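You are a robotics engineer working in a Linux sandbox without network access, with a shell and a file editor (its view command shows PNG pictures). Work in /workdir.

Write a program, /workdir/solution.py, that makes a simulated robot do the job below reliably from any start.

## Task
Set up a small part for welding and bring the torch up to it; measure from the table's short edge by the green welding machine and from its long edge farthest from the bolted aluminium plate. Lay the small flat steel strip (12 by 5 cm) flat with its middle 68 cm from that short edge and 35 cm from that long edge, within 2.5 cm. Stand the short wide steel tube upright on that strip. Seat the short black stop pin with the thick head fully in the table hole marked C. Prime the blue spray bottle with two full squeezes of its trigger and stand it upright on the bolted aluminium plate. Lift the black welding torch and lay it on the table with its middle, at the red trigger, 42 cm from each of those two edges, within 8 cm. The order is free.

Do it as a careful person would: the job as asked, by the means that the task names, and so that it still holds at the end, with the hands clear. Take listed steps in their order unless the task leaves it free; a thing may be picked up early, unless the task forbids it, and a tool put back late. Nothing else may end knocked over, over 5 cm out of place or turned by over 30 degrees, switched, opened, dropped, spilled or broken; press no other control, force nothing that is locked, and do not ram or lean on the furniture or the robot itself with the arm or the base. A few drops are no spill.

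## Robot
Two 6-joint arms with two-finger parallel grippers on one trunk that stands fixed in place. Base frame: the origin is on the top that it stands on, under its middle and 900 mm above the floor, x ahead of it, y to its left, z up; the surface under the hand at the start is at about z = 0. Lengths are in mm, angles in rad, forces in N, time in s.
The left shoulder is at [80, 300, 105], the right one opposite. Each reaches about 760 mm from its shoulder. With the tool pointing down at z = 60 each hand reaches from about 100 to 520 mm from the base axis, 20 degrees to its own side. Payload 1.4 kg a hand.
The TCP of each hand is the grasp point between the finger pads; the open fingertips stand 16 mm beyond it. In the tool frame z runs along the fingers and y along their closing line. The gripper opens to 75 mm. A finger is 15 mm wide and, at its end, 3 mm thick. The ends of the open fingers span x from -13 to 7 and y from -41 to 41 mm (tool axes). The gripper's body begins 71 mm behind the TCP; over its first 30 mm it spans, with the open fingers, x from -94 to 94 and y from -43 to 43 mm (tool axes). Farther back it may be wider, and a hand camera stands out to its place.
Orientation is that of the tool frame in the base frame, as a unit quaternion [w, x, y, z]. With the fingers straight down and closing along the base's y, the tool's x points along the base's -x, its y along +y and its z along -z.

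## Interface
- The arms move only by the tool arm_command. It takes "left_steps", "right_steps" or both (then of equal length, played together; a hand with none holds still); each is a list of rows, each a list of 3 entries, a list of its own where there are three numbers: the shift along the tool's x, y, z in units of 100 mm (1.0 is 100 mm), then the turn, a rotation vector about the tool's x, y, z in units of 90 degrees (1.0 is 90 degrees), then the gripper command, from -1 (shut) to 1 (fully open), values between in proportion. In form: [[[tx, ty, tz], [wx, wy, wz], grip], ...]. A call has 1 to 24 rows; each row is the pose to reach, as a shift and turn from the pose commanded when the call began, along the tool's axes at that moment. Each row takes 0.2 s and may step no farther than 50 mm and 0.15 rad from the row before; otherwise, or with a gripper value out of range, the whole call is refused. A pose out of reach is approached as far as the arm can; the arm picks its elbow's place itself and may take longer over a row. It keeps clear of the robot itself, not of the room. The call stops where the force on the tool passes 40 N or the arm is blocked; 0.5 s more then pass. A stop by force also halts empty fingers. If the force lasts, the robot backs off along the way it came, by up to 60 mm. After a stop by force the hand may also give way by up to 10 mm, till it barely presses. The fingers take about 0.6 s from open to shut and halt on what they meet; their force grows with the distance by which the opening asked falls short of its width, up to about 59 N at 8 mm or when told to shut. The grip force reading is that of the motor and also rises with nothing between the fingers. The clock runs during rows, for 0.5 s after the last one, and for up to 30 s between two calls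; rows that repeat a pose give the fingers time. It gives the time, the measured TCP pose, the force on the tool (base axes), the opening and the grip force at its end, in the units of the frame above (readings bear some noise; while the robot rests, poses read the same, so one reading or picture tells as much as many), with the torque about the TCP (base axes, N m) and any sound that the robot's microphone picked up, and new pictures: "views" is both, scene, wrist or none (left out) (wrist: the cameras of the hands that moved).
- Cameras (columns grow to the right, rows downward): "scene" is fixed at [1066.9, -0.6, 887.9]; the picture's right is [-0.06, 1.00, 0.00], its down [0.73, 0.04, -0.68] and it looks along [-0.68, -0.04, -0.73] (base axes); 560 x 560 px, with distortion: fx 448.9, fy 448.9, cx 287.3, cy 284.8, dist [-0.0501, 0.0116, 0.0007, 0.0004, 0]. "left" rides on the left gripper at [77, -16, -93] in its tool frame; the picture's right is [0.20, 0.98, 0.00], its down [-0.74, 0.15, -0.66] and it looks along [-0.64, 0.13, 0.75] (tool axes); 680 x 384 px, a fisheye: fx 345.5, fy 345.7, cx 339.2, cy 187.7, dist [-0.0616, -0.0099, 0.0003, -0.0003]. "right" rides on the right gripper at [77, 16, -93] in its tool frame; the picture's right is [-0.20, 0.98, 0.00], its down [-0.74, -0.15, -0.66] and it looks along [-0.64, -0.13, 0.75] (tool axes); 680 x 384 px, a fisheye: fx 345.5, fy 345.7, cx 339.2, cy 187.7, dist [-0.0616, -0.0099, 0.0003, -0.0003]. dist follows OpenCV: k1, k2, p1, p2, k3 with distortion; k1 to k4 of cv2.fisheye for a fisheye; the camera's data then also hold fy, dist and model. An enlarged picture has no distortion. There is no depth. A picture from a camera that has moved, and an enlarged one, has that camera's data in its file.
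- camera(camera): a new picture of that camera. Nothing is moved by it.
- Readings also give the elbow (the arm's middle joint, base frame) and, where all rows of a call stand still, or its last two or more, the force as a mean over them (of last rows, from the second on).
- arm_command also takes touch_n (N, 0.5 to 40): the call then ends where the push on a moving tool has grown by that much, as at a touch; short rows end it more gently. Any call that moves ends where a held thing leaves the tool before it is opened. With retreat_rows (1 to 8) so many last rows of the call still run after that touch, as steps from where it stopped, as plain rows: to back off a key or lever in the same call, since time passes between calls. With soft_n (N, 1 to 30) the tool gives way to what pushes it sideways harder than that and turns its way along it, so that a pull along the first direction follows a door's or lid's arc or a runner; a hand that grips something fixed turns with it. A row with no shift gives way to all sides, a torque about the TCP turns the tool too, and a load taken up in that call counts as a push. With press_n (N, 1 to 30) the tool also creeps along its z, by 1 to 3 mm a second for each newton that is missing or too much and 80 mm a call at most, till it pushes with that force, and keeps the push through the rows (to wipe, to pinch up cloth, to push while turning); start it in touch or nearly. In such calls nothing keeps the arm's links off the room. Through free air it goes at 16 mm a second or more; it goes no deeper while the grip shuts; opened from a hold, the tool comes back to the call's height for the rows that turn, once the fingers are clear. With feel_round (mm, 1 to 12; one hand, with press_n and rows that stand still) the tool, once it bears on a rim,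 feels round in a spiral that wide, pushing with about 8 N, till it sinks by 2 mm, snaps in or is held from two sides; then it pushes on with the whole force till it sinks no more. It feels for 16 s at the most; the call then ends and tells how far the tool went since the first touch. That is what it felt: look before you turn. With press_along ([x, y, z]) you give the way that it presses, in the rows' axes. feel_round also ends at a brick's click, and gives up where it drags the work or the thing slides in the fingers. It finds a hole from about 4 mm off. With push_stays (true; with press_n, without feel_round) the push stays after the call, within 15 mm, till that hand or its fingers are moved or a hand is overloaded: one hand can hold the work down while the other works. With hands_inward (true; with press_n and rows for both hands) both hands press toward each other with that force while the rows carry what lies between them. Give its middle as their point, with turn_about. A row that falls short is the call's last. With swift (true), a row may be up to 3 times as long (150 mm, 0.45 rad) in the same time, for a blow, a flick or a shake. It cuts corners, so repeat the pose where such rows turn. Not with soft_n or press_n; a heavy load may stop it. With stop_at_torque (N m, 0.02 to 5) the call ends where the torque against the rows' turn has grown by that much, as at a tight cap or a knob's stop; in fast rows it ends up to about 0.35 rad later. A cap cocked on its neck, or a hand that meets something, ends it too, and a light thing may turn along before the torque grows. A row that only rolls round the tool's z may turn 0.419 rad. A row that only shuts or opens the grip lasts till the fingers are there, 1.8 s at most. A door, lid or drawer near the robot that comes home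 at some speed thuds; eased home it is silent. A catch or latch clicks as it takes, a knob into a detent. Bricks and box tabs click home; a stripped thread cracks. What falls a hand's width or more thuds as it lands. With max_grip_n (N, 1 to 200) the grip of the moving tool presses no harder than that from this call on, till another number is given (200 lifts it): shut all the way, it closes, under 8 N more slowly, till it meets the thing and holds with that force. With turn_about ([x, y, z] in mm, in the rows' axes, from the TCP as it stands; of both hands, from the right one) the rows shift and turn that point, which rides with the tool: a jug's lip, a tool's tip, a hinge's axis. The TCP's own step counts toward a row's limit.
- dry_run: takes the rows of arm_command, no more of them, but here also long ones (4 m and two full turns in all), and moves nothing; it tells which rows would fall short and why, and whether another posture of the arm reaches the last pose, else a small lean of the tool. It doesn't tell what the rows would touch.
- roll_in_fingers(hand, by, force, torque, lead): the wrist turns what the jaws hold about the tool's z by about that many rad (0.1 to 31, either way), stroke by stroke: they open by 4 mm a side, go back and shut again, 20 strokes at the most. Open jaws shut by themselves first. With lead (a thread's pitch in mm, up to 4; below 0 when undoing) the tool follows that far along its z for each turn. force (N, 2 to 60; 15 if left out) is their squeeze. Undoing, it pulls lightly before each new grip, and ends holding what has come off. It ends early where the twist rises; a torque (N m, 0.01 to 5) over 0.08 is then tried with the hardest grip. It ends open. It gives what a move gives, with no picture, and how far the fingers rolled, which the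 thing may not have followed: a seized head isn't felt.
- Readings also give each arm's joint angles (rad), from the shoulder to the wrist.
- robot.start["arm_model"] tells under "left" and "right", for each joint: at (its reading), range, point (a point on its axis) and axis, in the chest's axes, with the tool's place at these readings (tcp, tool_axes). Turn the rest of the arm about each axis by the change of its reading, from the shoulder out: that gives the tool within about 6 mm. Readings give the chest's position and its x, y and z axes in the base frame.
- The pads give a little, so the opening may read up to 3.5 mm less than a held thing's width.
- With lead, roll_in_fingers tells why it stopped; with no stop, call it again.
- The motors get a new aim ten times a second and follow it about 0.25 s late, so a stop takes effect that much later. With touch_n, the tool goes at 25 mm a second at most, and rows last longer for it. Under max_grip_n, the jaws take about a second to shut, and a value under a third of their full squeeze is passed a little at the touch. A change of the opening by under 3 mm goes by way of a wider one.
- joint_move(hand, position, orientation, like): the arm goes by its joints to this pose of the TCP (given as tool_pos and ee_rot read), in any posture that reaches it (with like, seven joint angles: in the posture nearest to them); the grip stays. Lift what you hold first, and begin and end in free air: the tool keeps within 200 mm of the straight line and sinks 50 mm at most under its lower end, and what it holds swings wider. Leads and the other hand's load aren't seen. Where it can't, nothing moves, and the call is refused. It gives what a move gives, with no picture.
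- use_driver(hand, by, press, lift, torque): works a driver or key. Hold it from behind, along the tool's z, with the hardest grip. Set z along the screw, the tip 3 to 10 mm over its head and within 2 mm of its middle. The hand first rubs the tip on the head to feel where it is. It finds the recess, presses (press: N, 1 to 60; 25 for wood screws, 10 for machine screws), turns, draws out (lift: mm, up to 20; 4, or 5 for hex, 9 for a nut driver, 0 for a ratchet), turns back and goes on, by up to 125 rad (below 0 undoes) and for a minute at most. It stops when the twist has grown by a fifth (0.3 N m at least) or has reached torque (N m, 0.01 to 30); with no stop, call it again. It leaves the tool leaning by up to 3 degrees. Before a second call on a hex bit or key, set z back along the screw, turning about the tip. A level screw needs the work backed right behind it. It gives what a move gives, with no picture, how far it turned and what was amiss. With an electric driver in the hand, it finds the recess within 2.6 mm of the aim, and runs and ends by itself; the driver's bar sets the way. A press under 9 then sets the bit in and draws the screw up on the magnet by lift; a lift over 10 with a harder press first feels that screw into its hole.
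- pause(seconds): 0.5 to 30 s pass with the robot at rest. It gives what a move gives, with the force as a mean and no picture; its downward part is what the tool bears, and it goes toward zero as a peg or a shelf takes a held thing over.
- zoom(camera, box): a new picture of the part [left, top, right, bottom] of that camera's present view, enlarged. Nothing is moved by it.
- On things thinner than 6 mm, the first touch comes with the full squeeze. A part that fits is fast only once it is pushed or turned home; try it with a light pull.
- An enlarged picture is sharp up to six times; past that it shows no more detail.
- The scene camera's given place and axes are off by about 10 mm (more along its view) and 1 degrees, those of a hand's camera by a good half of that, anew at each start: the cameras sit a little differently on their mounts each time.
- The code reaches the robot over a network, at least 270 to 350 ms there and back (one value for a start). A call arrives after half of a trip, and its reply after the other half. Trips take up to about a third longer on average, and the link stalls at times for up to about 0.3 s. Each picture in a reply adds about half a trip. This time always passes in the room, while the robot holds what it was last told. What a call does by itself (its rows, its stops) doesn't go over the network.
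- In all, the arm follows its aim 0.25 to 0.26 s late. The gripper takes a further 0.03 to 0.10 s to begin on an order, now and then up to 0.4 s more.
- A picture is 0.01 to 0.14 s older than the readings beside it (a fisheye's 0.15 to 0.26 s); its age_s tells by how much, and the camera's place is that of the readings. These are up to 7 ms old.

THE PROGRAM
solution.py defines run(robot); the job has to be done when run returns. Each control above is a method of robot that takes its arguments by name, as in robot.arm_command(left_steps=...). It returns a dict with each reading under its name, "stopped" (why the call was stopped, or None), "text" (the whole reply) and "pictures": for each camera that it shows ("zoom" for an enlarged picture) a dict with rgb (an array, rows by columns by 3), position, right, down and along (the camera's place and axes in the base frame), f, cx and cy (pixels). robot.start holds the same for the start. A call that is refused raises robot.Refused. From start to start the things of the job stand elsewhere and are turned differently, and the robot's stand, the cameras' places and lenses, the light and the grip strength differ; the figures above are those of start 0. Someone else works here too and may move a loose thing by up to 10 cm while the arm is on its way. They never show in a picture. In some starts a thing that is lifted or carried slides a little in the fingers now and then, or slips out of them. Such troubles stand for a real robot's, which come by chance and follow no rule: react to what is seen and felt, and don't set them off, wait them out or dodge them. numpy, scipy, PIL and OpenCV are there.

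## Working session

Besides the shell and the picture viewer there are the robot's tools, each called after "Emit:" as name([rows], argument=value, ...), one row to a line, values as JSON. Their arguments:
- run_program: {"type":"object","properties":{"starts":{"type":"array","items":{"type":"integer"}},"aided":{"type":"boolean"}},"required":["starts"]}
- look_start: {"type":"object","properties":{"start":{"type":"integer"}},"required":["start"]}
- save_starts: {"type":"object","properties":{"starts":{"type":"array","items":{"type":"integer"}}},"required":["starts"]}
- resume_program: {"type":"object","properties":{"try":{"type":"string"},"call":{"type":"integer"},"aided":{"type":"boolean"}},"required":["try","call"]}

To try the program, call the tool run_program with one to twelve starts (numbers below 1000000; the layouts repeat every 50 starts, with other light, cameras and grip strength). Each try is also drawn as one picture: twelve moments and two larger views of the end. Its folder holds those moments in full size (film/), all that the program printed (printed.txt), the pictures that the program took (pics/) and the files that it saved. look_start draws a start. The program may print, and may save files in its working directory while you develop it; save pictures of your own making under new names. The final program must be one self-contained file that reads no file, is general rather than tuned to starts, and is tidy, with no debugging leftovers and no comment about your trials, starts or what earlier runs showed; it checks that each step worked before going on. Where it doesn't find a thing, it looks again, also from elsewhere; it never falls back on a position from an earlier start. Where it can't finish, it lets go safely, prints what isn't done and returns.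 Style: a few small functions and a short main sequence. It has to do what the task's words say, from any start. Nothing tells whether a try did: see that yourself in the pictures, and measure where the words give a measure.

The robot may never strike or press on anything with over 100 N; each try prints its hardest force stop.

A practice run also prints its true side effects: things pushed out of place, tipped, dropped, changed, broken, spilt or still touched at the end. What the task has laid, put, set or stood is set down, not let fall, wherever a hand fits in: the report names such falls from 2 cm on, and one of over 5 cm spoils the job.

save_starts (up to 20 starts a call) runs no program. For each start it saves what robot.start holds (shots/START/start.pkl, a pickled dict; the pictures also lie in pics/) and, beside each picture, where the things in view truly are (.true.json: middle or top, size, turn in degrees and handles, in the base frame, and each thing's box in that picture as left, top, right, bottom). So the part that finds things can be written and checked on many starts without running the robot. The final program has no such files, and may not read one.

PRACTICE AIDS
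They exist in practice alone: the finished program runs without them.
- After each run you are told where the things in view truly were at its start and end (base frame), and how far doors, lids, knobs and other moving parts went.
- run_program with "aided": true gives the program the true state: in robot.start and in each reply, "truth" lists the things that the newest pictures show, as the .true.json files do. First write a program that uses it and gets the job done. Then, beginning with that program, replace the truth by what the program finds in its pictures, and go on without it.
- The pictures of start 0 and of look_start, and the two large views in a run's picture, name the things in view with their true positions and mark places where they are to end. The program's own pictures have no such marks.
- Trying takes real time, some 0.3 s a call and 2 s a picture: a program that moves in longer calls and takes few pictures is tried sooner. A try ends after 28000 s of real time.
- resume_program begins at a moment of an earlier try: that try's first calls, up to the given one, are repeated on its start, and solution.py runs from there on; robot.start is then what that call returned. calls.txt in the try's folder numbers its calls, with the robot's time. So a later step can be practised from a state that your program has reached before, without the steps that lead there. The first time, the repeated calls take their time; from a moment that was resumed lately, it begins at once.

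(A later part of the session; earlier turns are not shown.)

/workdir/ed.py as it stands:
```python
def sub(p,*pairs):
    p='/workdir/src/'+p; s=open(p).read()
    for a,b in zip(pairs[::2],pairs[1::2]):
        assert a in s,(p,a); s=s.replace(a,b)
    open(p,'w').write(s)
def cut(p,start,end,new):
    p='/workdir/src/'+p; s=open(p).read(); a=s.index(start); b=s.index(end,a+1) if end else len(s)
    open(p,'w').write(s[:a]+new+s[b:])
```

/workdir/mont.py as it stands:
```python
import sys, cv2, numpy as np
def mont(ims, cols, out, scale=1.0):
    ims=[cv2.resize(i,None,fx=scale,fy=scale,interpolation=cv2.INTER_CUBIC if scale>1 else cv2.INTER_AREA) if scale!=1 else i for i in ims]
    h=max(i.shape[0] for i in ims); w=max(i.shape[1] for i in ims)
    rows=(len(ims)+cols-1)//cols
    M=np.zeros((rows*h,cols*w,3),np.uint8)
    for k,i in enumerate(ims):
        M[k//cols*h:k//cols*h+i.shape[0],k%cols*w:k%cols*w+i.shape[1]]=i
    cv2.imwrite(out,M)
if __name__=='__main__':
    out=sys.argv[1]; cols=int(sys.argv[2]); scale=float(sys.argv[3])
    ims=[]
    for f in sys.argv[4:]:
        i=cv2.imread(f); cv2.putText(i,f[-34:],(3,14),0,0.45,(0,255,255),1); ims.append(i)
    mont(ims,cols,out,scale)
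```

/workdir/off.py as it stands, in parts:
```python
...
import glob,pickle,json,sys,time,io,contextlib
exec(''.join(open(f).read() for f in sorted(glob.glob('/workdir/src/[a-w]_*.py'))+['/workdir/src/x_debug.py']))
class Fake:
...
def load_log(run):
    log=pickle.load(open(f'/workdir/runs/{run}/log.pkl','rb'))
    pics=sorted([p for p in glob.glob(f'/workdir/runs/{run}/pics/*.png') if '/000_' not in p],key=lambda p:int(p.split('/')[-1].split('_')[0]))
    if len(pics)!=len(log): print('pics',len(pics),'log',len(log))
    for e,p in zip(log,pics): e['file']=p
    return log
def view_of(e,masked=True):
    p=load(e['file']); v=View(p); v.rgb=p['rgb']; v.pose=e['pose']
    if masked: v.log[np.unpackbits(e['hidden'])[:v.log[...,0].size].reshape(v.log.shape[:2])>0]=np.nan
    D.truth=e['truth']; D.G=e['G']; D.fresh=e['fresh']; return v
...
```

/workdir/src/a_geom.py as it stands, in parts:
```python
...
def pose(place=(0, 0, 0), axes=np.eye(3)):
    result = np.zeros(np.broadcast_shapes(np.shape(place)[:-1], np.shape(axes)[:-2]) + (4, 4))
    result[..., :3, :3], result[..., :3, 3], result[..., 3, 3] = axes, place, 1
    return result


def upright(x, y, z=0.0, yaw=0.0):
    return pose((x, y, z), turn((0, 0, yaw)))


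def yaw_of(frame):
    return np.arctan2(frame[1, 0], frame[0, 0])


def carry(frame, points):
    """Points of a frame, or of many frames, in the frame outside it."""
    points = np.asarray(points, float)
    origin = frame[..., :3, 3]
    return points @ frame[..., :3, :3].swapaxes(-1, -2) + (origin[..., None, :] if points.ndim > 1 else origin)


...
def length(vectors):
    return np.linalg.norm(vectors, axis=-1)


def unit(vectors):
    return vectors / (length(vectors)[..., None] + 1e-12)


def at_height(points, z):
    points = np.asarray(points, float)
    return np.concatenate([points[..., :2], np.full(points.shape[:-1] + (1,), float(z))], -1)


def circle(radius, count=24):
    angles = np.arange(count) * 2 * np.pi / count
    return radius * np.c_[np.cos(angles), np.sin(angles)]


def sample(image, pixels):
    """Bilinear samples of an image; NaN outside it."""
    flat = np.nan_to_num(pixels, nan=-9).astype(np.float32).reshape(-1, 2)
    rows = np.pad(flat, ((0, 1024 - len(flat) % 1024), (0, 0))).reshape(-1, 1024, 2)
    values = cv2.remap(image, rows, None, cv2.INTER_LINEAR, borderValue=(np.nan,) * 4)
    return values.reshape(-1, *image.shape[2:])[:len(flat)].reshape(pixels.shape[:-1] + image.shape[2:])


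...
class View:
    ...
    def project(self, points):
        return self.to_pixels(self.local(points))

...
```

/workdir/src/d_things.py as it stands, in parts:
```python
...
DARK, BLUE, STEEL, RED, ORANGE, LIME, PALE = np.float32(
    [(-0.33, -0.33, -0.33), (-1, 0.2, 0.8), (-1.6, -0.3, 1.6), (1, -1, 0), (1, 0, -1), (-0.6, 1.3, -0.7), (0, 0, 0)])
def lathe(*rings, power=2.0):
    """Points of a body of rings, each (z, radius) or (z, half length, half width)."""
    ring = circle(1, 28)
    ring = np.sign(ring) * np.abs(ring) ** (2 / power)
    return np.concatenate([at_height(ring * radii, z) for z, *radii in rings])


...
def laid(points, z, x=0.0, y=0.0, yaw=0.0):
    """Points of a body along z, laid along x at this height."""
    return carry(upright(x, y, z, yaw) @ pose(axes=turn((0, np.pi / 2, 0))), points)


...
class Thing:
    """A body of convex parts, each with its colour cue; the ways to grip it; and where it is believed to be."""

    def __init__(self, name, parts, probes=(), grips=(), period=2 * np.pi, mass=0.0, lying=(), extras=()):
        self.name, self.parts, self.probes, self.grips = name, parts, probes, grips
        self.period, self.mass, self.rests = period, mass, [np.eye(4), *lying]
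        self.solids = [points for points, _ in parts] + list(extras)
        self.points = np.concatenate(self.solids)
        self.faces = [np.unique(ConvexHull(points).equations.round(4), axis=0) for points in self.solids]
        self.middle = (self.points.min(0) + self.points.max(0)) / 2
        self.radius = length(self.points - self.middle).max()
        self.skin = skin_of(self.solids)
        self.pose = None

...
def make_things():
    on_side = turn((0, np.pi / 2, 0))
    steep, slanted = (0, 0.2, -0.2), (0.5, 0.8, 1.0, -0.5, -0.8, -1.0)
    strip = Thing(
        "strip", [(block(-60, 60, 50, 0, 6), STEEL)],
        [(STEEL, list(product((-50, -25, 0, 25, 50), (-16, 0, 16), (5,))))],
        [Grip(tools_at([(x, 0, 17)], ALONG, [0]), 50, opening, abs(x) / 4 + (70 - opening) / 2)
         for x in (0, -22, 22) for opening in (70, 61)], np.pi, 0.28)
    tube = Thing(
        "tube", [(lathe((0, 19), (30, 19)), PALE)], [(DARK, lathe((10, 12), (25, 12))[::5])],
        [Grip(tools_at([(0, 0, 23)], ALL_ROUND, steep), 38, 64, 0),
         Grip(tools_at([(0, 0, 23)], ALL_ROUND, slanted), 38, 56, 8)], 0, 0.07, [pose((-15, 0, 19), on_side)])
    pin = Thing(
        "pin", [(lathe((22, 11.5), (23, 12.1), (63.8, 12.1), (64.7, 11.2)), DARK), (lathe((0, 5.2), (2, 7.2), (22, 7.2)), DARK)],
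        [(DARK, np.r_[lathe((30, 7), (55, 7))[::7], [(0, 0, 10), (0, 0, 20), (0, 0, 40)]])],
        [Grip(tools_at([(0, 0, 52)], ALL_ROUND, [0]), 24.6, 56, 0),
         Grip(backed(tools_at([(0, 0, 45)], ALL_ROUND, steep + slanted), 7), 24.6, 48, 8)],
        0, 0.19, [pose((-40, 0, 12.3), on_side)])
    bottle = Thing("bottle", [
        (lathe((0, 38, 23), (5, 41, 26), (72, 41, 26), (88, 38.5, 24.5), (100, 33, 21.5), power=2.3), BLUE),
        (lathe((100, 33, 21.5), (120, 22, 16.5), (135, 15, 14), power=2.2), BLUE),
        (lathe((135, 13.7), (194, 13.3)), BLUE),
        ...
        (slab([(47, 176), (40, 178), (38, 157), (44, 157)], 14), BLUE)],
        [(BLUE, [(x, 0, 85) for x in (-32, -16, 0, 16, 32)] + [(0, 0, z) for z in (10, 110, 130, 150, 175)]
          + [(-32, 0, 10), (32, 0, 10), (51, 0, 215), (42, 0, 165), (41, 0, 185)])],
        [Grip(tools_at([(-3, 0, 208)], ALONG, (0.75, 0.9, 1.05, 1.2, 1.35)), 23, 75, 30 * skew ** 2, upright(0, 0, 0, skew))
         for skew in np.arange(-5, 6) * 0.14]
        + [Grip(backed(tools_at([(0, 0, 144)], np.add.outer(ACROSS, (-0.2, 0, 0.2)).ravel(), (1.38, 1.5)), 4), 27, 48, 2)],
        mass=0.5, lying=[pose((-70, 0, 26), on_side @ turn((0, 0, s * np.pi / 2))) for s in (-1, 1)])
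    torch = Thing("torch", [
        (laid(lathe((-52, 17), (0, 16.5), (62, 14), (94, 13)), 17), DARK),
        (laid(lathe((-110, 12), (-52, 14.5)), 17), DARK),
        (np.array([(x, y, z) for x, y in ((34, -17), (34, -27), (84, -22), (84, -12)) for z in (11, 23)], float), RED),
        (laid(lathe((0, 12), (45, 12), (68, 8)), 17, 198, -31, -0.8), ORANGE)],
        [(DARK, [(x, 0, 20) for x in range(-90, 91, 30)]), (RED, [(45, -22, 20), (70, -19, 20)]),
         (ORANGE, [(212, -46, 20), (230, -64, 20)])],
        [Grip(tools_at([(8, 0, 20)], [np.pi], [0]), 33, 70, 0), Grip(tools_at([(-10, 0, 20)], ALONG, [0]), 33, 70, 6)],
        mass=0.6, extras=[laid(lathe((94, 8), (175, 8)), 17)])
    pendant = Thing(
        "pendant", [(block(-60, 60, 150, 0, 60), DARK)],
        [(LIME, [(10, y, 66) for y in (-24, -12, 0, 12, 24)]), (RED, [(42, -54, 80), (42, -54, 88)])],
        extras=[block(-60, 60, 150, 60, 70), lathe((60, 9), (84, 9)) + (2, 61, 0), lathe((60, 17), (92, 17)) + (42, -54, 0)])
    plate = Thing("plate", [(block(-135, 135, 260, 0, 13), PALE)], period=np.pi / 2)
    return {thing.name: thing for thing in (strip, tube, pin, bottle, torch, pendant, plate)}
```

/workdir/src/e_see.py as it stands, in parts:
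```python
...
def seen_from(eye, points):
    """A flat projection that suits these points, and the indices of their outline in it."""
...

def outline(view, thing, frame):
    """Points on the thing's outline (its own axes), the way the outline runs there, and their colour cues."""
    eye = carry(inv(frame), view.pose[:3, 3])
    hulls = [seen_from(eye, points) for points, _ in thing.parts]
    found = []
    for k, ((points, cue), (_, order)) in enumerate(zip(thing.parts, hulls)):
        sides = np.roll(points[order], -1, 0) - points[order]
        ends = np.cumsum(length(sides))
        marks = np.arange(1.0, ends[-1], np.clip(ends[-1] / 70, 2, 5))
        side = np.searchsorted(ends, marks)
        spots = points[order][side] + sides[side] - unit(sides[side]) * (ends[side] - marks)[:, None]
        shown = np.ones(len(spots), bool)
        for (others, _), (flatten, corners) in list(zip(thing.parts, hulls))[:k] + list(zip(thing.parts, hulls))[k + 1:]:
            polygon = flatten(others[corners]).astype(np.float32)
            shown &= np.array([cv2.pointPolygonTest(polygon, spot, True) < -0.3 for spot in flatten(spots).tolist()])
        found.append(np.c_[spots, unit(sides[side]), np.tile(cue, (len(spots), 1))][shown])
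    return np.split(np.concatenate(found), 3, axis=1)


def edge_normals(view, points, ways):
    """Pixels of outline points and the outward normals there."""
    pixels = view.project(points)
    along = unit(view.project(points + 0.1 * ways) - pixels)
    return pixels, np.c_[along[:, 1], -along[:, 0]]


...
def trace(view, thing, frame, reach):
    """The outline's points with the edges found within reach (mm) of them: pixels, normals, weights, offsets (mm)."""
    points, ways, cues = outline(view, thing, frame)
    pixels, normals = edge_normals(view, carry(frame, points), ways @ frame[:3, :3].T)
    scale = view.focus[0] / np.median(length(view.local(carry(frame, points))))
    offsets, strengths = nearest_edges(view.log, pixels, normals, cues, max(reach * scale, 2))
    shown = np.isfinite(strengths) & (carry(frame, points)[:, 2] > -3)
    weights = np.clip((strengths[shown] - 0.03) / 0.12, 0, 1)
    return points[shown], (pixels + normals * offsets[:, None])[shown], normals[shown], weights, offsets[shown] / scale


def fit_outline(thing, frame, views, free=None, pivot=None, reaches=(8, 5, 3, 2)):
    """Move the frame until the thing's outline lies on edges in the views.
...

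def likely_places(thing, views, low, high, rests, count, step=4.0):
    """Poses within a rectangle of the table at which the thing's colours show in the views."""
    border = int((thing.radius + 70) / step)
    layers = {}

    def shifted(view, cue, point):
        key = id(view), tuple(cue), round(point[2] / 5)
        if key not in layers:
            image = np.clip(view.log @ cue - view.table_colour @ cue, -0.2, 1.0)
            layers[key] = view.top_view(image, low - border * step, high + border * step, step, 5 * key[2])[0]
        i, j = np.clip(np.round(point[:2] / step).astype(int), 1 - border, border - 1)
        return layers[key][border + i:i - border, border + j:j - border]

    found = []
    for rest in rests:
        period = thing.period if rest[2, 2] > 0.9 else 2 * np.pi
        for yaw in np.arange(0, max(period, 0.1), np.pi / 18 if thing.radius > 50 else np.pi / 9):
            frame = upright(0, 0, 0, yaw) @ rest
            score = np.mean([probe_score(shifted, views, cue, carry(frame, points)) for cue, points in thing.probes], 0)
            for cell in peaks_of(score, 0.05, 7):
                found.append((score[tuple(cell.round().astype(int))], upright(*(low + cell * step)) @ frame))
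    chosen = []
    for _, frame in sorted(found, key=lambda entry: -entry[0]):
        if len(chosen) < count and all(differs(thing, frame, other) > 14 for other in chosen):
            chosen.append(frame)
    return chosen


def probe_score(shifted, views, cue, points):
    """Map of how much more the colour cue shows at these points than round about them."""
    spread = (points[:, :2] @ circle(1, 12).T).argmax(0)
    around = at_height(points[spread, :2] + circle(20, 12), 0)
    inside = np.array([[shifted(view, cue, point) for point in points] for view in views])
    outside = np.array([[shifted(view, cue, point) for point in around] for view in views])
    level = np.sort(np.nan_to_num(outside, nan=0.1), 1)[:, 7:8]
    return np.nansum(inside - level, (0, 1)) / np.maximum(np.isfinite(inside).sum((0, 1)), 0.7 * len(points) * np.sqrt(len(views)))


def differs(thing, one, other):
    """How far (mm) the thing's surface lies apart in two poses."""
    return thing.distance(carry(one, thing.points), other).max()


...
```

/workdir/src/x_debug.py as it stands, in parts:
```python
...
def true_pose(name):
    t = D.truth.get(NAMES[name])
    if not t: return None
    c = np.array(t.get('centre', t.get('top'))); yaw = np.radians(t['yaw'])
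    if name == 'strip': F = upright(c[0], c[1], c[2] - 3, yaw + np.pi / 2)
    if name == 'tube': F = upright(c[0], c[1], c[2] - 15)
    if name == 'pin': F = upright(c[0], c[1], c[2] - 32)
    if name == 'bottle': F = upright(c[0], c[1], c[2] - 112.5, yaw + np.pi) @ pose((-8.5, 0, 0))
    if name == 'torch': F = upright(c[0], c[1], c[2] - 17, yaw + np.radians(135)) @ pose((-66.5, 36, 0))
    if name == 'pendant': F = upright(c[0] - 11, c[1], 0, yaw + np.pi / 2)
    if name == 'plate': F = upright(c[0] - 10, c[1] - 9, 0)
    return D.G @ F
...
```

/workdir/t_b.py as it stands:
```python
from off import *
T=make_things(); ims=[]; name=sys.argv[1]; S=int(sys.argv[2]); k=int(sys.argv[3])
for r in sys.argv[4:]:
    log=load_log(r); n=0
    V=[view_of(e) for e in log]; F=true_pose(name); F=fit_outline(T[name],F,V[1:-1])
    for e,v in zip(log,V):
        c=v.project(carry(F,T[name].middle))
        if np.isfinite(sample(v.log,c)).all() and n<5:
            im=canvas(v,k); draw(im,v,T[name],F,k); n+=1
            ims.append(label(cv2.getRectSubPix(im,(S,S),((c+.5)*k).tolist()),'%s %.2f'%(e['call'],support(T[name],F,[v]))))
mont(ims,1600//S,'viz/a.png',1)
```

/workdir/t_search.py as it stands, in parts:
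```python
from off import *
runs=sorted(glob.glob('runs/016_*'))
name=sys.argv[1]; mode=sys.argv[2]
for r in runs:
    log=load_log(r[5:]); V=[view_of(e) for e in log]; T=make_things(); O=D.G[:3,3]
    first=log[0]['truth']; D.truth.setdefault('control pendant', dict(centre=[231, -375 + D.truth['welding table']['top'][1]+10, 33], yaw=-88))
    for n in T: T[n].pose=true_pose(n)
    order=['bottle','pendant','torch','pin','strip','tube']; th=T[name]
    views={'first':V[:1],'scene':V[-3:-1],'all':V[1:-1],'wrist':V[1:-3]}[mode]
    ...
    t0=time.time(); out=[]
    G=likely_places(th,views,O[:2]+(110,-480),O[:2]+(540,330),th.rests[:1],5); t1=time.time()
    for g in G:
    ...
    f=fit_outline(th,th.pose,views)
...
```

View /workdir/viz/a.png

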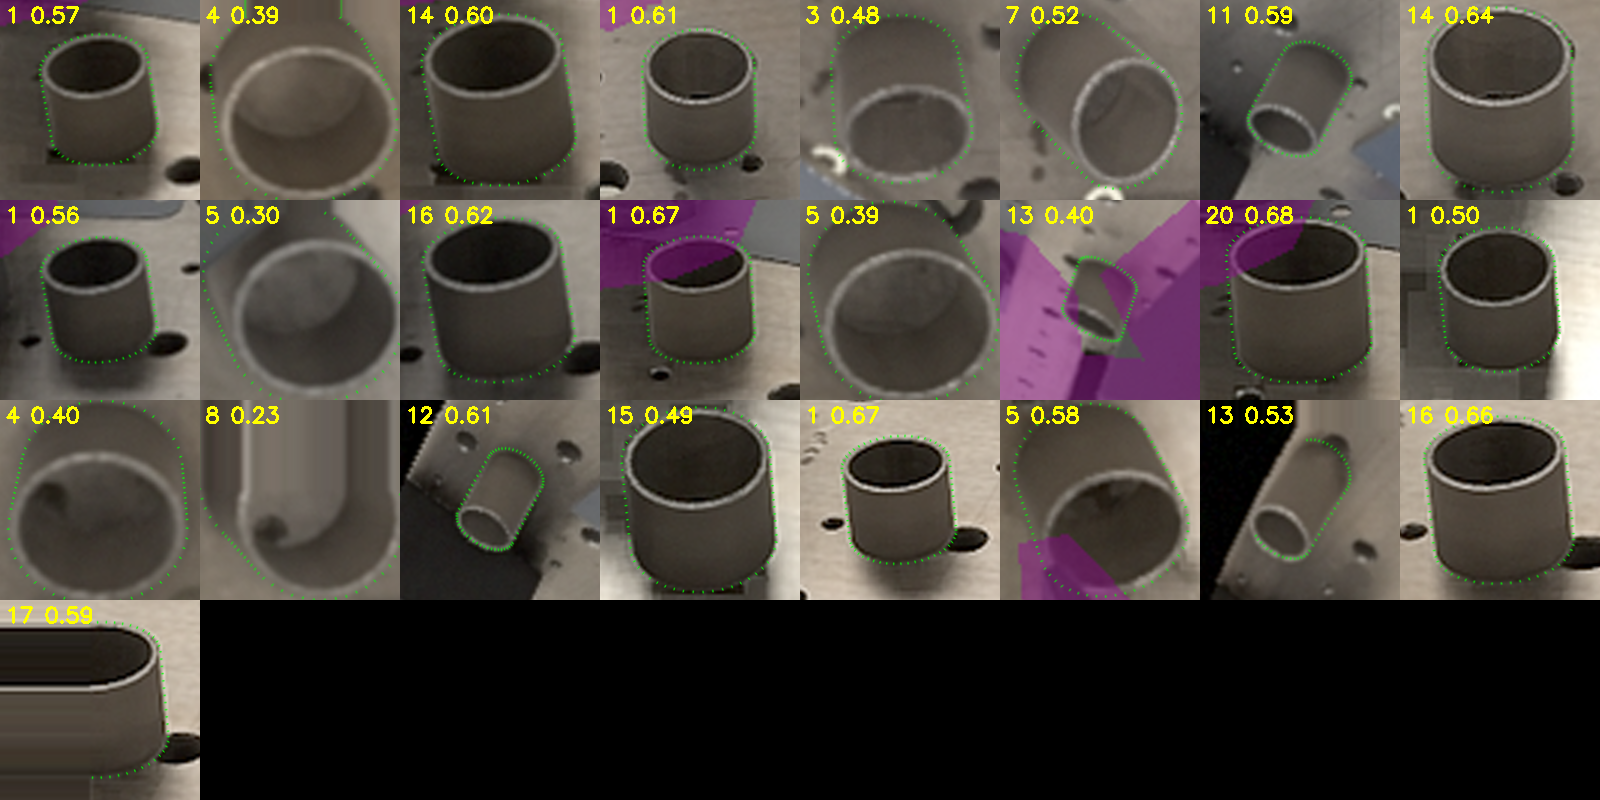

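```bash
cd /workdir; python3 - <<'E'
from ed import *
sub('d_things.py','''    """A body of convex parts, each with its colour cue; the ways to grip it; and where it is believed to be."""

    def __init__(self, name, parts, probes=(), grips=(), period=2 * np.pi, mass=0.0, lying=(), extras=()):
        self.name, self.parts, self.probes, self.grips = name, parts, probes, grips
''','''    """A body of convex parts and flat marks, each with its colour cue; the ways to grip it; where it is believed to be."""

    def __init__(self, name, parts, probes=(), grips=(), period=2 * np.pi, mass=0.0, lying=(), marks=(), extras=()):
        self.name, self.parts, self.marks, self.probes, self.grips = name, parts, marks, probes, grips
''',
'''"tube", [(lathe((0, 19), (30, 19)), PALE)], [(DARK, lathe((10, 12), (25, 12))[::5])],''',
'''"tube", [(lathe((0, 18.6), (30, 18.6)), PALE)], [(DARK, lathe((20, 6), (29, 11))[::4])],''',
'''38, 56, 8)], 0, 0.07, [pose((-15, 0, 19), on_side)])''','''38, 56, 8)],
        0, 0.07, [pose((-15, 0, 19), on_side)],
        [(lathe((z, radius)), cue) for z in (0, 30) for radius, cue in ((16.2, DARK), (18.8, -DARK))])''')
cut('e_see.py','def outline','def edge_normals','''def outline(view, thing, frame):
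    """Points on the thing's outline and marks (its own axes), the way the line runs there, and their colour cues."""
    eye = carry(inv(frame), view.pose[:3, 3])
    marks = [(points, cue) for points, cue in thing.marks
             if unit(eye - points.mean(0)) @ unit(points.mean(0) - thing.middle) > 0.2]
    shapes = [(points, cue, *seen_from(eye, points)) for points, cue in thing.parts + marks]
    found, solid = [], len(thing.parts)
    for k, (points, cue, _, order) in enumerate(shapes):
        sides = np.roll(points[order], -1, 0) - points[order]
        ends = np.cumsum(length(sides))
        steps = np.arange(1.0, ends[-1], np.clip(ends[-1] / 70, 2, 5))
        side = np.searchsorted(ends, steps)
        spots = points[order][side] + sides[side] - unit(sides[side]) * (ends[side] - steps)[:, None]
        shown = carry(frame, spots)[:, 2] > -3
        for others, _, flatten, corners in shapes[:k] + shapes[k + 1:solid] if k < solid else ():
            polygon = flatten(others[corners]).astype(np.float32)
            shown &= np.array([cv2.pointPolygonTest(polygon, spot, True) < -0.3 for spot in flatten(spots).tolist()])
        found.append(np.c_[spots, unit(sides[side]), np.tile(cue, (len(spots), 1))][shown])
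    return np.split(np.concatenate(found), 3, axis=1)


''')
sub('e_see.py','shown = np.isfinite(strengths) & (carry(frame, points)[:, 2] > -3)','shown = np.isfinite(strengths)')
E
sed -i 's/th.rests\[:1\],5)/th.rests[:1],int(sys.argv[3]))/' t_search.py
python3 t_search.py tube all 10 & python3 t_b.py torch 800 2 016_start71; wait
```

```text
52 0.3 3.6s 0.21(301) 0.17(321) 0.13(208) 0.22(183) 0.10(89) 0.16(64) 0.09(251) 0.19(336) 0.15(410) 0.16(527) | 0.74 [0.4 0.4 0. ] yaw 0.0 tilt 0
53 0.3 2.8s 0.28(170) *0.69(1) 0.16(340) 0.20(499) 0.20(198) 0.16(258) 0.15(178) 0.19(374) 0.19(492) 0.20(220) | 0.69 [0.6 0.5 0. ] yaw 0.0 tilt 0
54 0.2 2.7s *0.66(1) 0.28(30) 0.17(329) 0.24(293) 0.22(312) 0.19(103) 0.28(314) 0.09(353) 0.17(292) 0.16(560) | 0.66 [ 0.5 -0.2  0. ] yaw 0.0 tilt 0
58 0.2 2.6s *0.61(1) 0.14(311) 0.21(445) 0.18(449) 0.19(341) 0.17(527) 0.16(485) 0.14(411) 0.11(422) 0.07(308) | 0.61 [0.5 0.6 0. ] yaw 0.0 tilt 0
60 0.2 3.0s *0.65(1) 0.13(323) 0.22(268) 0.22(282) 0.30(445) 0.21(298) 0.21(266) 0.10(436) 0.13(375) 0.18(384) | 0.65 [0.9 0.9 0. ] yaw 0.0 tilt 0
64 0.2 3.2s *0.69(1) 0.16(320) 0.25(279) 0.23(32) 0.20(451) 0.14(336) 0.17(459) 0.15(430) 0.16(503) 0.14(368) | 0.69 [0.6 0.7 0. ] yaw 0.0 tilt 0
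66 0.2 2.9s 0.15(540) 0.15(276) 0.14(249) 0.08(135) 0.20(597) 0.16(305) 0.15(392) *0.59(1) 0.16(466) 0.16(588) | 0.59 [0.6 0.4 0. ] yaw 0.0 tilt 0
68 0.2 2.7s *0.61(1) 0.14(167) 0.21(325) 0.16(354) 0.17(374) 0.15(33) 0.28(299) 0.17(548) 0.18(115) 0.19(511) | 0.61 [0.6 0.6 0. ] yaw 0.0 tilt 0
71 0.2 4.0s *0.63(1) 0.24(35) 0.14(403) 0.17(491) 0.20(513) 0.17(345) 0.15(370) 0.19(450) 0.19(321) 0.12(428) | 0.63 [0.8 1.1 0. ] yaw 0.0 tilt 0
73 0.2 3.3s 0.25(282) 0.16(317) 0.18(498) 0.15(595) 0.18(82) *0.67(1) 0.10(103) 0.21(186) 0.13(251) 0.27(13) | 0.67 [0.6 0.5 0. ] yaw 0.0 tilt 0
75 0.2 2.9s *0.64(1) 0.20(309) 0.14(340) 0.14(367) 0.20(110) 0.18(493) 0.23(291) 0.19(494) 0.24(310) 0.18(470) | 0.64 [0.6 0.6 0. ] yaw 0.0 tilt 0
79 0.2 2.9s 0.22(216) 0.14(236) *0.65(1) 0.21(346) 0.33(214) 0.16(432) 0.20(594) 0.21(197) 0.17(543) 0.20(540) | 0.65 [0.6 0.7 0. ] yaw 0.0 tilt 0
```

View /workdir/viz/a.png

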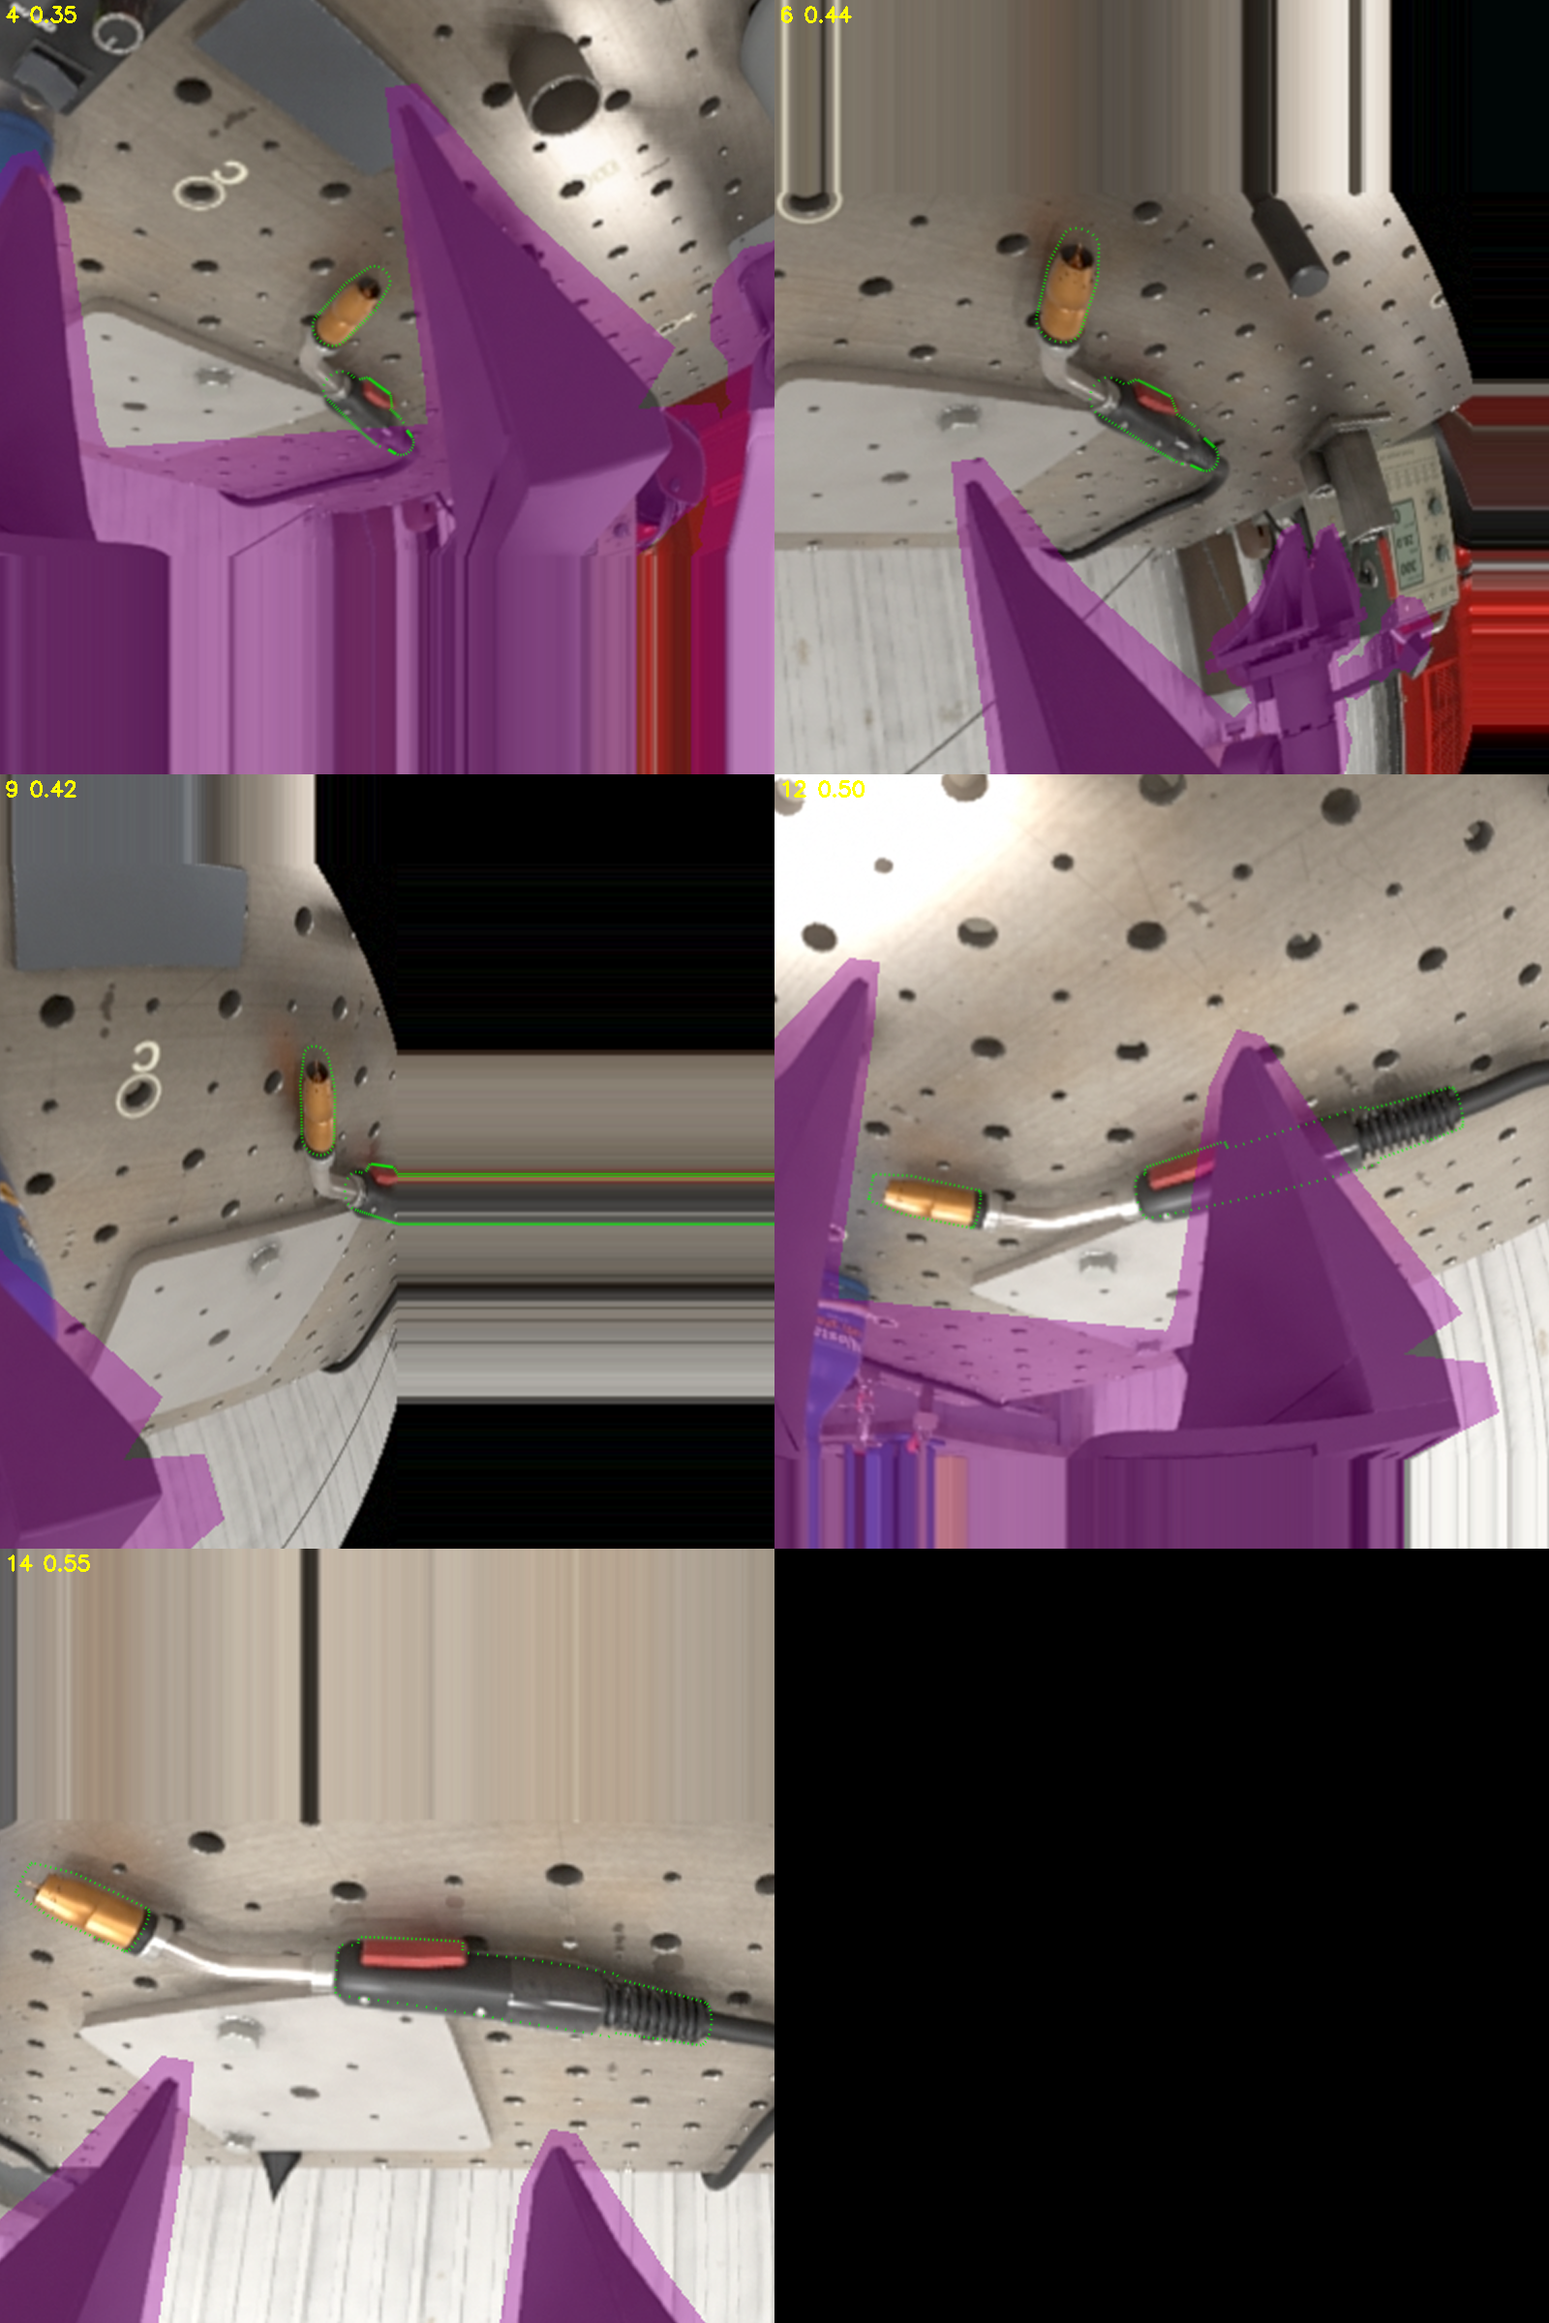

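```bash
cd /workdir; python3 - <<'E'
from off import *
T=make_things(); ims=[]
log=load_log('016_start71'); V=[view_of(e,False) for e in log]; F=fit_outline(T['torch'],true_pose('torch'),V[4:-1]); print(inv(true_pose('torch'))@F, np.degrees(yaw_of(inv(true_pose('torch'))@F)))
for v in (V[5],V[8]):
    g=np.stack(np.meshgrid(np.arange(40,-100,-1/3),np.arange(-140,280,1/3),indexing='ij'),-1)[...,::-1]
    im=np.uint8(255*(np.nan_to_num(sample(v.rgb.astype(np.float32),v.project(carry(F,at_height(g,17)))))/255)**.6)[:,:,::-1].copy()
    for a in range(0,im.shape[1],60): im[::5,a]=(0,255,255); cv2.putText(im,str(a//3-140),(a,415),0,.4,(0,0,0))
    for a in range(0,im.shape[0],60): im[a,::5]=(0,255,255); cv2.putText(im,str(40-a//3),(0,a+10),0,.4,(0,0,0))
    ims.append(im)
mont(ims,1,'viz/a.png',1)
E
```

```text
[[ 1.   0.   0.   3.6]
 [-0.   1.   0.  -3.5]
 [ 0.   0.   1.   0. ]
 [ 0.   0.   0.   1. ]] -0.6738132585340536
```

View /workdir/viz/a.png

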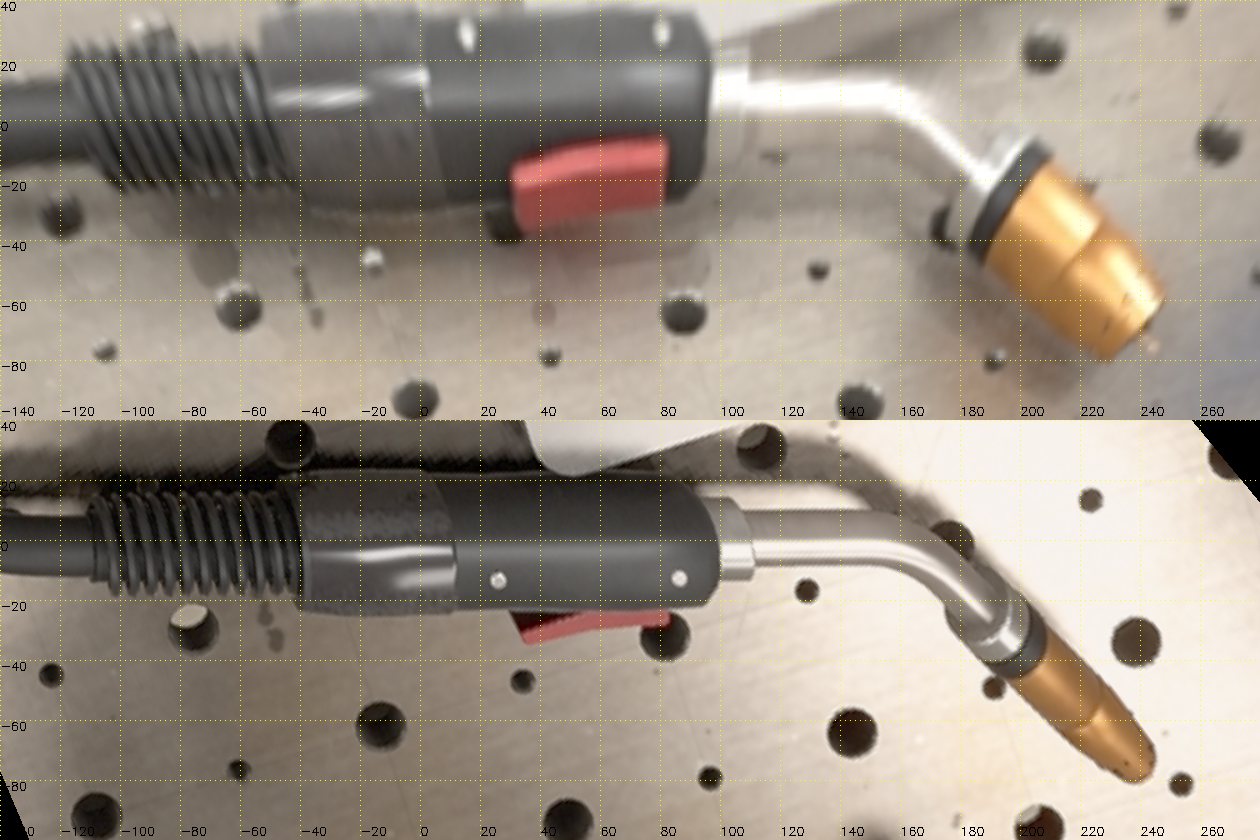

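```bash
cd /workdir; python3 - <<'E'
from ed import *
cut('d_things.py','        (laid(lathe((-52, 17)','        [(DARK, [(x, 0, 20)','''        (laid(lathe((-46, 17.2), (8, 17.2), (84, 16.5), (95, 12)), 17), DARK),
        (laid(lathe((-112, 11), (-46, 12.5)), 17), DARK),
        (np.array([(x, y, z) for x, y in ((33, -14), (33, -26), (82, -21), (82, -14)) for z in (11, 23)], float), RED),
        (laid(lathe((0, 11.3), (30, 11.3), (52, 8)), 17, 201, -33, -0.785), ORANGE)],
''')
sub('d_things.py','(ORANGE, [(212, -46, 20), (230, -64, 20)])','(ORANGE, [(210, -42, 20), (227, -59, 20)])',
 '[(DARK, lathe((20, 6), (29, 11))[::4])],','[(DARK, lathe((30, 12.5))[::2], lathe((30, 17.3))[::2])],')
sub('x_debug.py','@ pose((-66.5, 36, 0))','@ upright(-62.9, 32.5, 0, -0.011)')
cut('e_see.py','def probe_score','def differs','''def probe_score(shifted, views, frame, cue, points, around=None):
    """Map of how much more the colour cue shows at these points than at others; if none are named, round about them."""
    points = carry(frame, points)
    if around is None:
        around = at_height(points[(points[:, :2] @ circle(1, 12).T).argmax(0), :2] + circle(20, 12), 0)
    else:
        around = carry(frame, around)
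    inside, outside = (np.array([[shifted(view, cue, point) for point in group] for view in views]) for group in (points, around))
    level = np.sort(np.nan_to_num(outside, nan=0.1), 1)[:, [int(0.6 * len(around))]]
    return np.nansum(inside - level, (0, 1)) / np.maximum(np.isfinite(inside).sum((0, 1)), 0.7 * len(points) * np.sqrt(len(views)))


''')
sub('e_see.py','probe_score(shifted, views, cue, carry(frame, points)) for cue, points in thing.probes','probe_score(shifted, views, frame, *probe) for probe in thing.probes',
'def likely_places(thing, views, low, high, rests, count, step=4.0):','def likely_places(thing, views, low, high, rests, count):',
'''    border = int((thing.radius + 70) / step)''','''    step = 4.0 if thing.radius > 30 else 2.0
    border = int((thing.radius + 70) / step)''',
'np.clip(view.log @ cue - view.table_colour @ cue, -0.2, 1.0)','np.clip(view.log @ cue - view.table_colour @ cue, -0.4, 1.5)')
E
python3 t_search.py tube all 6 > /tmp/1 & python3 t_search.py torch all 5 >/tmp/2; wait; python3 t_search.py tube scene 6 > /tmp/3 & python3 t_search.py bottle first 10 >/tmp/4; wait; tail -n 12 /tmp/[1-4] | cut -c1-150
```

```text
==> /tmp/1 <==
52 0.6 2.0s *0.74(1) 0.22(168) 0.27(250) 0.19(333) 0.21(183) 0.20(474) | 0.74 [0.4 0.4 0. ] yaw 0.0 tilt 0
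53 0.6 2.3s *0.69(1) 0.38(196) 0.10(111) 0.16(446) 0.19(487) 0.15(126) | 0.69 [0.6 0.5 0. ] yaw 0.0 tilt 0
54 0.7 2.4s *0.66(1) 0.32(245) 0.26(271) *0.21(7) 0.21(175) 0.21(177) | 0.66 [ 0.5 -0.2  0. ] yaw 0.0 tilt 0
58 0.7 2.4s *0.61(1) 0.22(250) 0.16(520) 0.16(74) 0.15(152) 0.12(437) | 0.61 [0.5 0.6 0. ] yaw 0.0 tilt 0
60 0.7 2.5s *0.65(1) 0.27(245) 0.15(147) 0.21(439) 0.10(96) *0.65(1) | 0.65 [0.9 0.9 0. ] yaw 0.0 tilt 0
64 0.7 3.0s *0.69(1) 0.25(255) *0.19(12) 0.12(386) 0.28(274) 0.12(101) | 0.69 [0.6 0.7 0. ] yaw 0.0 tilt 0
66 0.8 2.7s *0.59(1) 0.13(178) 0.15(530) 0.28(35) 0.17(508) 0.15(99) | 0.59 [0.6 0.4 0. ] yaw 0.0 tilt 0
68 0.7 2.6s *0.61(1) 0.28(287) 0.21(348) 0.15(15) 0.14(19) 0.20(188) | 0.61 [0.6 0.6 0. ] yaw 0.0 tilt 0
71 0.7 2.7s *0.63(1) 0.26(279) 0.28(291) 0.19(491) 0.20(454) 0.13(154) | 0.63 [0.8 1.1 0. ] yaw 0.0 tilt 0
73 0.7 2.8s *0.67(1) 0.26(173) 0.30(254) 0.26(177) 0.28(272) 0.22(516) | 0.67 [0.6 0.5 0. ] yaw 0.0 tilt 0
75 0.8 3.0s *0.64(1) 0.18(492) 0.27(257) 0.15(164) 0.22(275) 0.14(446) | 0.64 [0.6 0.6 0. ] yaw 0.0 tilt 0
79 0.8 3.0s *0.65(1) 0.32(183) 0.17(75) 0.25(172) 0.19(195) 0.14(80) | 0.65 [0.6 0.7 0. ] yaw 0.0 tilt 0

==> /tmp/2 <==
52 6.5 3.3s *0.53(2) *0.41(10) 0.21(315) 0.25(299) 0.27(43) | 0.53 [-0.3  2.2  0. ] yaw -0.0 tilt 90
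53 6.5 4.3s *0.43(7) *0.53(2) 0.31(43) 0.10(69) 0.33(300) | 0.53 [-0.6  1.8  0. ] yaw -0.2 tilt 90
54 6.8 3.9s *0.58(5) 0.41(15) 0.22(75) 0.17(68) 0.25(74) | 0.58 [0.9 4.7 0. ] yaw 0.6 tilt 90
58 6.2 4.1s *0.53(2) 0.37(17) 0.29(43) 0.29(306) 0.27(301) | 0.53 [-0.5  1.7  0. ] yaw -0.2 tilt 90
60 7.4 3.7s *0.55(2) 0.37(20) 0.19(79) 0.19(40) 0.29(302) | 0.54 [-0.6  1.4  0. ] yaw -0.3 tilt 90
64 6.3 3.1s *0.54(2) 0.35(15) 0.28(302) 0.32(303) 0.21(313) | 0.53 [-0.3  1.6 -0. ] yaw -0.2 tilt 90
66 5.7 2.8s *0.40(8) *0.50(2) 0.29(45) 0.34(301) 0.14(56) | 0.50 [-0.1  2.   0. ] yaw -0.0 tilt 90
68 5.0 2.4s *0.57(3) *0.54(3) 0.27(302) 0.32(304) 0.34(298) | 0.58 [-0.8  1.7  0. ] yaw -0.2 tilt 90
71 4.8 2.8s *0.55(2) 0.36(15) 0.18(299) 0.33(304) 0.13(56) | 0.55 [-0.4  1.7  0. ] yaw -0.2 tilt 90
73 5.0 2.9s *0.56(2) *0.48(7) 0.25(301) 0.22(300) 0.30(303) | 0.56 [-0.7  1.8  0. ] yaw -0.1 tilt 90
75 4.8 2.3s 0.39(18) *0.50(2) 0.30(47) 0.10(89) 0.10(72) | 0.50 [-0.6  2.   0. ] yaw -0.1 tilt 90
79 4.4 2.3s *0.56(2) 0.39(14) 0.31(305) 0.13(97) 0.13(63) | 0.56 [-0.4  1.7 -0. ] yaw -0.3 tilt 90

==> /tmp/3 <==
52 0.2 0.5s 0.30(253) *0.79(1) 0.36(406) 0.31(130) 0.24(226) 0.16(371) | 0.79 [1.1 0.6 0. ] yaw 0.0 tilt 0
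53 0.1 0.6s 0.24(444) 0.23(368) 0.25(472) 0.24(412) 0.36(141) *0.69(1) | 0.69 [1.1 0.5 0. ] yaw 0.0 tilt 0
54 0.1 0.9s *0.66(1) 0.33(313) 0.30(204) 0.33(205) 0.37(398) 0.25(359) | 0.66 [ 0.6 -0.6  0. ] yaw 0.0 tilt 0
58 0.1 0.5s *0.65(2) 0.31(103) 0.28(433) 0.36(256) 0.24(494) 0.27(111) | 0.65 [1.1 1.  0. ] yaw 0.0 tilt 0
60 0.1 0.6s *0.66(2) 0.28(137) *0.23(6) 0.33(246) 0.15(36) 0.20(304) | 0.66 [1.5 1.1 0. ] yaw 0.0 tilt 0
64 0.1 0.6s *0.70(2) 0.29(410) 0.29(185) 0.24(307) 0.32(269) *0.20(11) | 0.70 [1.2 1.1 0. ] yaw 0.0 tilt 0
66 0.2 0.7s 0.25(282) *0.68(2) 0.21(256) 0.28(487) 0.23(588) 0.21(268) | 0.68 [1.3 1.  0. ] yaw 0.0 tilt 0
68 0.1 0.5s *0.66(2) *0.67(2) 0.26(50) 0.27(157) 0.27(313) 0.40(288) | 0.67 [1.3 1.3 0. ] yaw 0.0 tilt 0
71 0.1 0.6s *0.67(2) 0.25(376) 0.24(340) 0.24(277) *0.67(2) 0.28(414) | 0.67 [1.3 1.3 0. ] yaw 0.0 tilt 0
73 0.1 0.7s 0.33(448) 0.37(259) 0.21(210) 0.25(131) *0.82(2) 0.25(120) | 0.82 [1.5 1.4 0. ] yaw 0.0 tilt 0
75 0.1 0.6s 0.20(468) *0.77(1) 0.30(210) 0.24(390) 0.26(455) 0.19(432) | 0.77 [0.9 0.8 0. ] yaw 0.0 tilt 0
79 0.1 0.7s *0.74(2) 0.30(488) 0.30(150) 0.16(500) 0.50(201) 0.37(77) | 0.74 [1.2 1.2 0. ] yaw 0.0 tilt 0

==> /tmp/4 <==
52 0.6 1.9s *0.78(2) *0.73(3) 0.26(39) 0.32(40) *0.67(3) 0.24(35) 0.29(40) 0.36(45) 0.26(48) 0.23(30) | 0.78 [0.4 0.5 0. ] yaw -1.0 tilt 0
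53 0.5 1.3s *0.76(1) *0.78(1) 0.26(31) *0.78(1) 0.31(37) 0.36(53) 0.33(50) 0.20(52) 0.28(54) 0.18(53) | 0.78 [-0.1 -0.4  0. ] yaw -0.8 tilt 0
54 0.5 1.4s *0.78(1) 0.38(52) 0.32(24) 0.36(56) 0.41(46) 0.18(65) *0.78(1) 0.32(74) *0.60(4) *0.78(1) | 0.78 [0.3 1.  0. ] yaw 0.0 tilt 0
58 0.6 2.4s 0.38(39) *0.70(1) 0.37(39) *0.70(1) 0.36(30) 0.26(24) 0.38(41) 0.19(29) *0.70(1) 0.57(27) | 0.70 [-0.8  0.   0. ] yaw -0.7 tilt 0
60 0.6 1.6s *0.74(1) *0.51(11) 0.52(26) 0.37(22) 0.22(72) 0.35(47) 0.37(41) 0.23(50) 0.25(64) 0.26(83) | 0.74 [0.3 1.  0. ] yaw 0.1 tilt 0
64 0.4 1.9s *0.74(2) 0.30(43) 0.35(25) *0.74(2) 0.31(36) *0.62(4) 0.23(52) 0.29(41) 0.35(39) 0.37(39) | 0.75 [1.2 0.5 0. ] yaw -0.2 tilt 0
66 0.6 1.7s 0.23(49) 0.22(74) 0.35(19) 0.15(70) 0.22(58) 0.21(90) 0.29(27) *0.53(1) 0.22(45) 0.52(28) | 0.54 [-0.4 -0.   0. ] yaw 0.6 tilt 0
68 0.5 1.5s 0.35(40) 0.32(74) 0.38(40) *0.58(2) 0.30(58) 0.04(70) 0.42(48) *0.57(2) 0.39(24) 0.05(81) | 0.58 [0.6 1.1 0. ] yaw 0.0 tilt 0
71 0.4 1.5s 0.37(38) *0.74(2) *0.74(2) 0.18(32) 0.30(17) 0.13(33) 0.23(38) 0.20(48) 0.32(41) 0.24(35) | 0.75 [ 0.6  1.3 -0. ] yaw -0.4 tilt 0
73 0.7 1.4s 0.06(64) 0.46(27) 0.19(31) 0.10(79) 0.02(63) 0.52(28) 0.01(122) 0.41(35) 0.40(52) 0.10(68) | 0.69 [-1.9 -0.3 -0. ] yaw 1.8 tilt 0
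75 0.5 1.6s *0.80(2) 0.23(29) 0.24(37) 0.24(76) 0.43(29) 0.42(29) *0.80(2) 0.28(30) 0.15(77) 0.32(30) | 0.80 [ 1.   0.1 -0. ] yaw 0.8 tilt 0
79 0.5 1.4s *0.80(2) *0.80(2) 0.29(21) *0.46(8) 0.32(28) 0.25(25) 0.37(44) 0.32(28) 0.15(66) 0.31(43) | 0.80 [0.7 0.4 0. ] yaw -0.8 tilt 0
```

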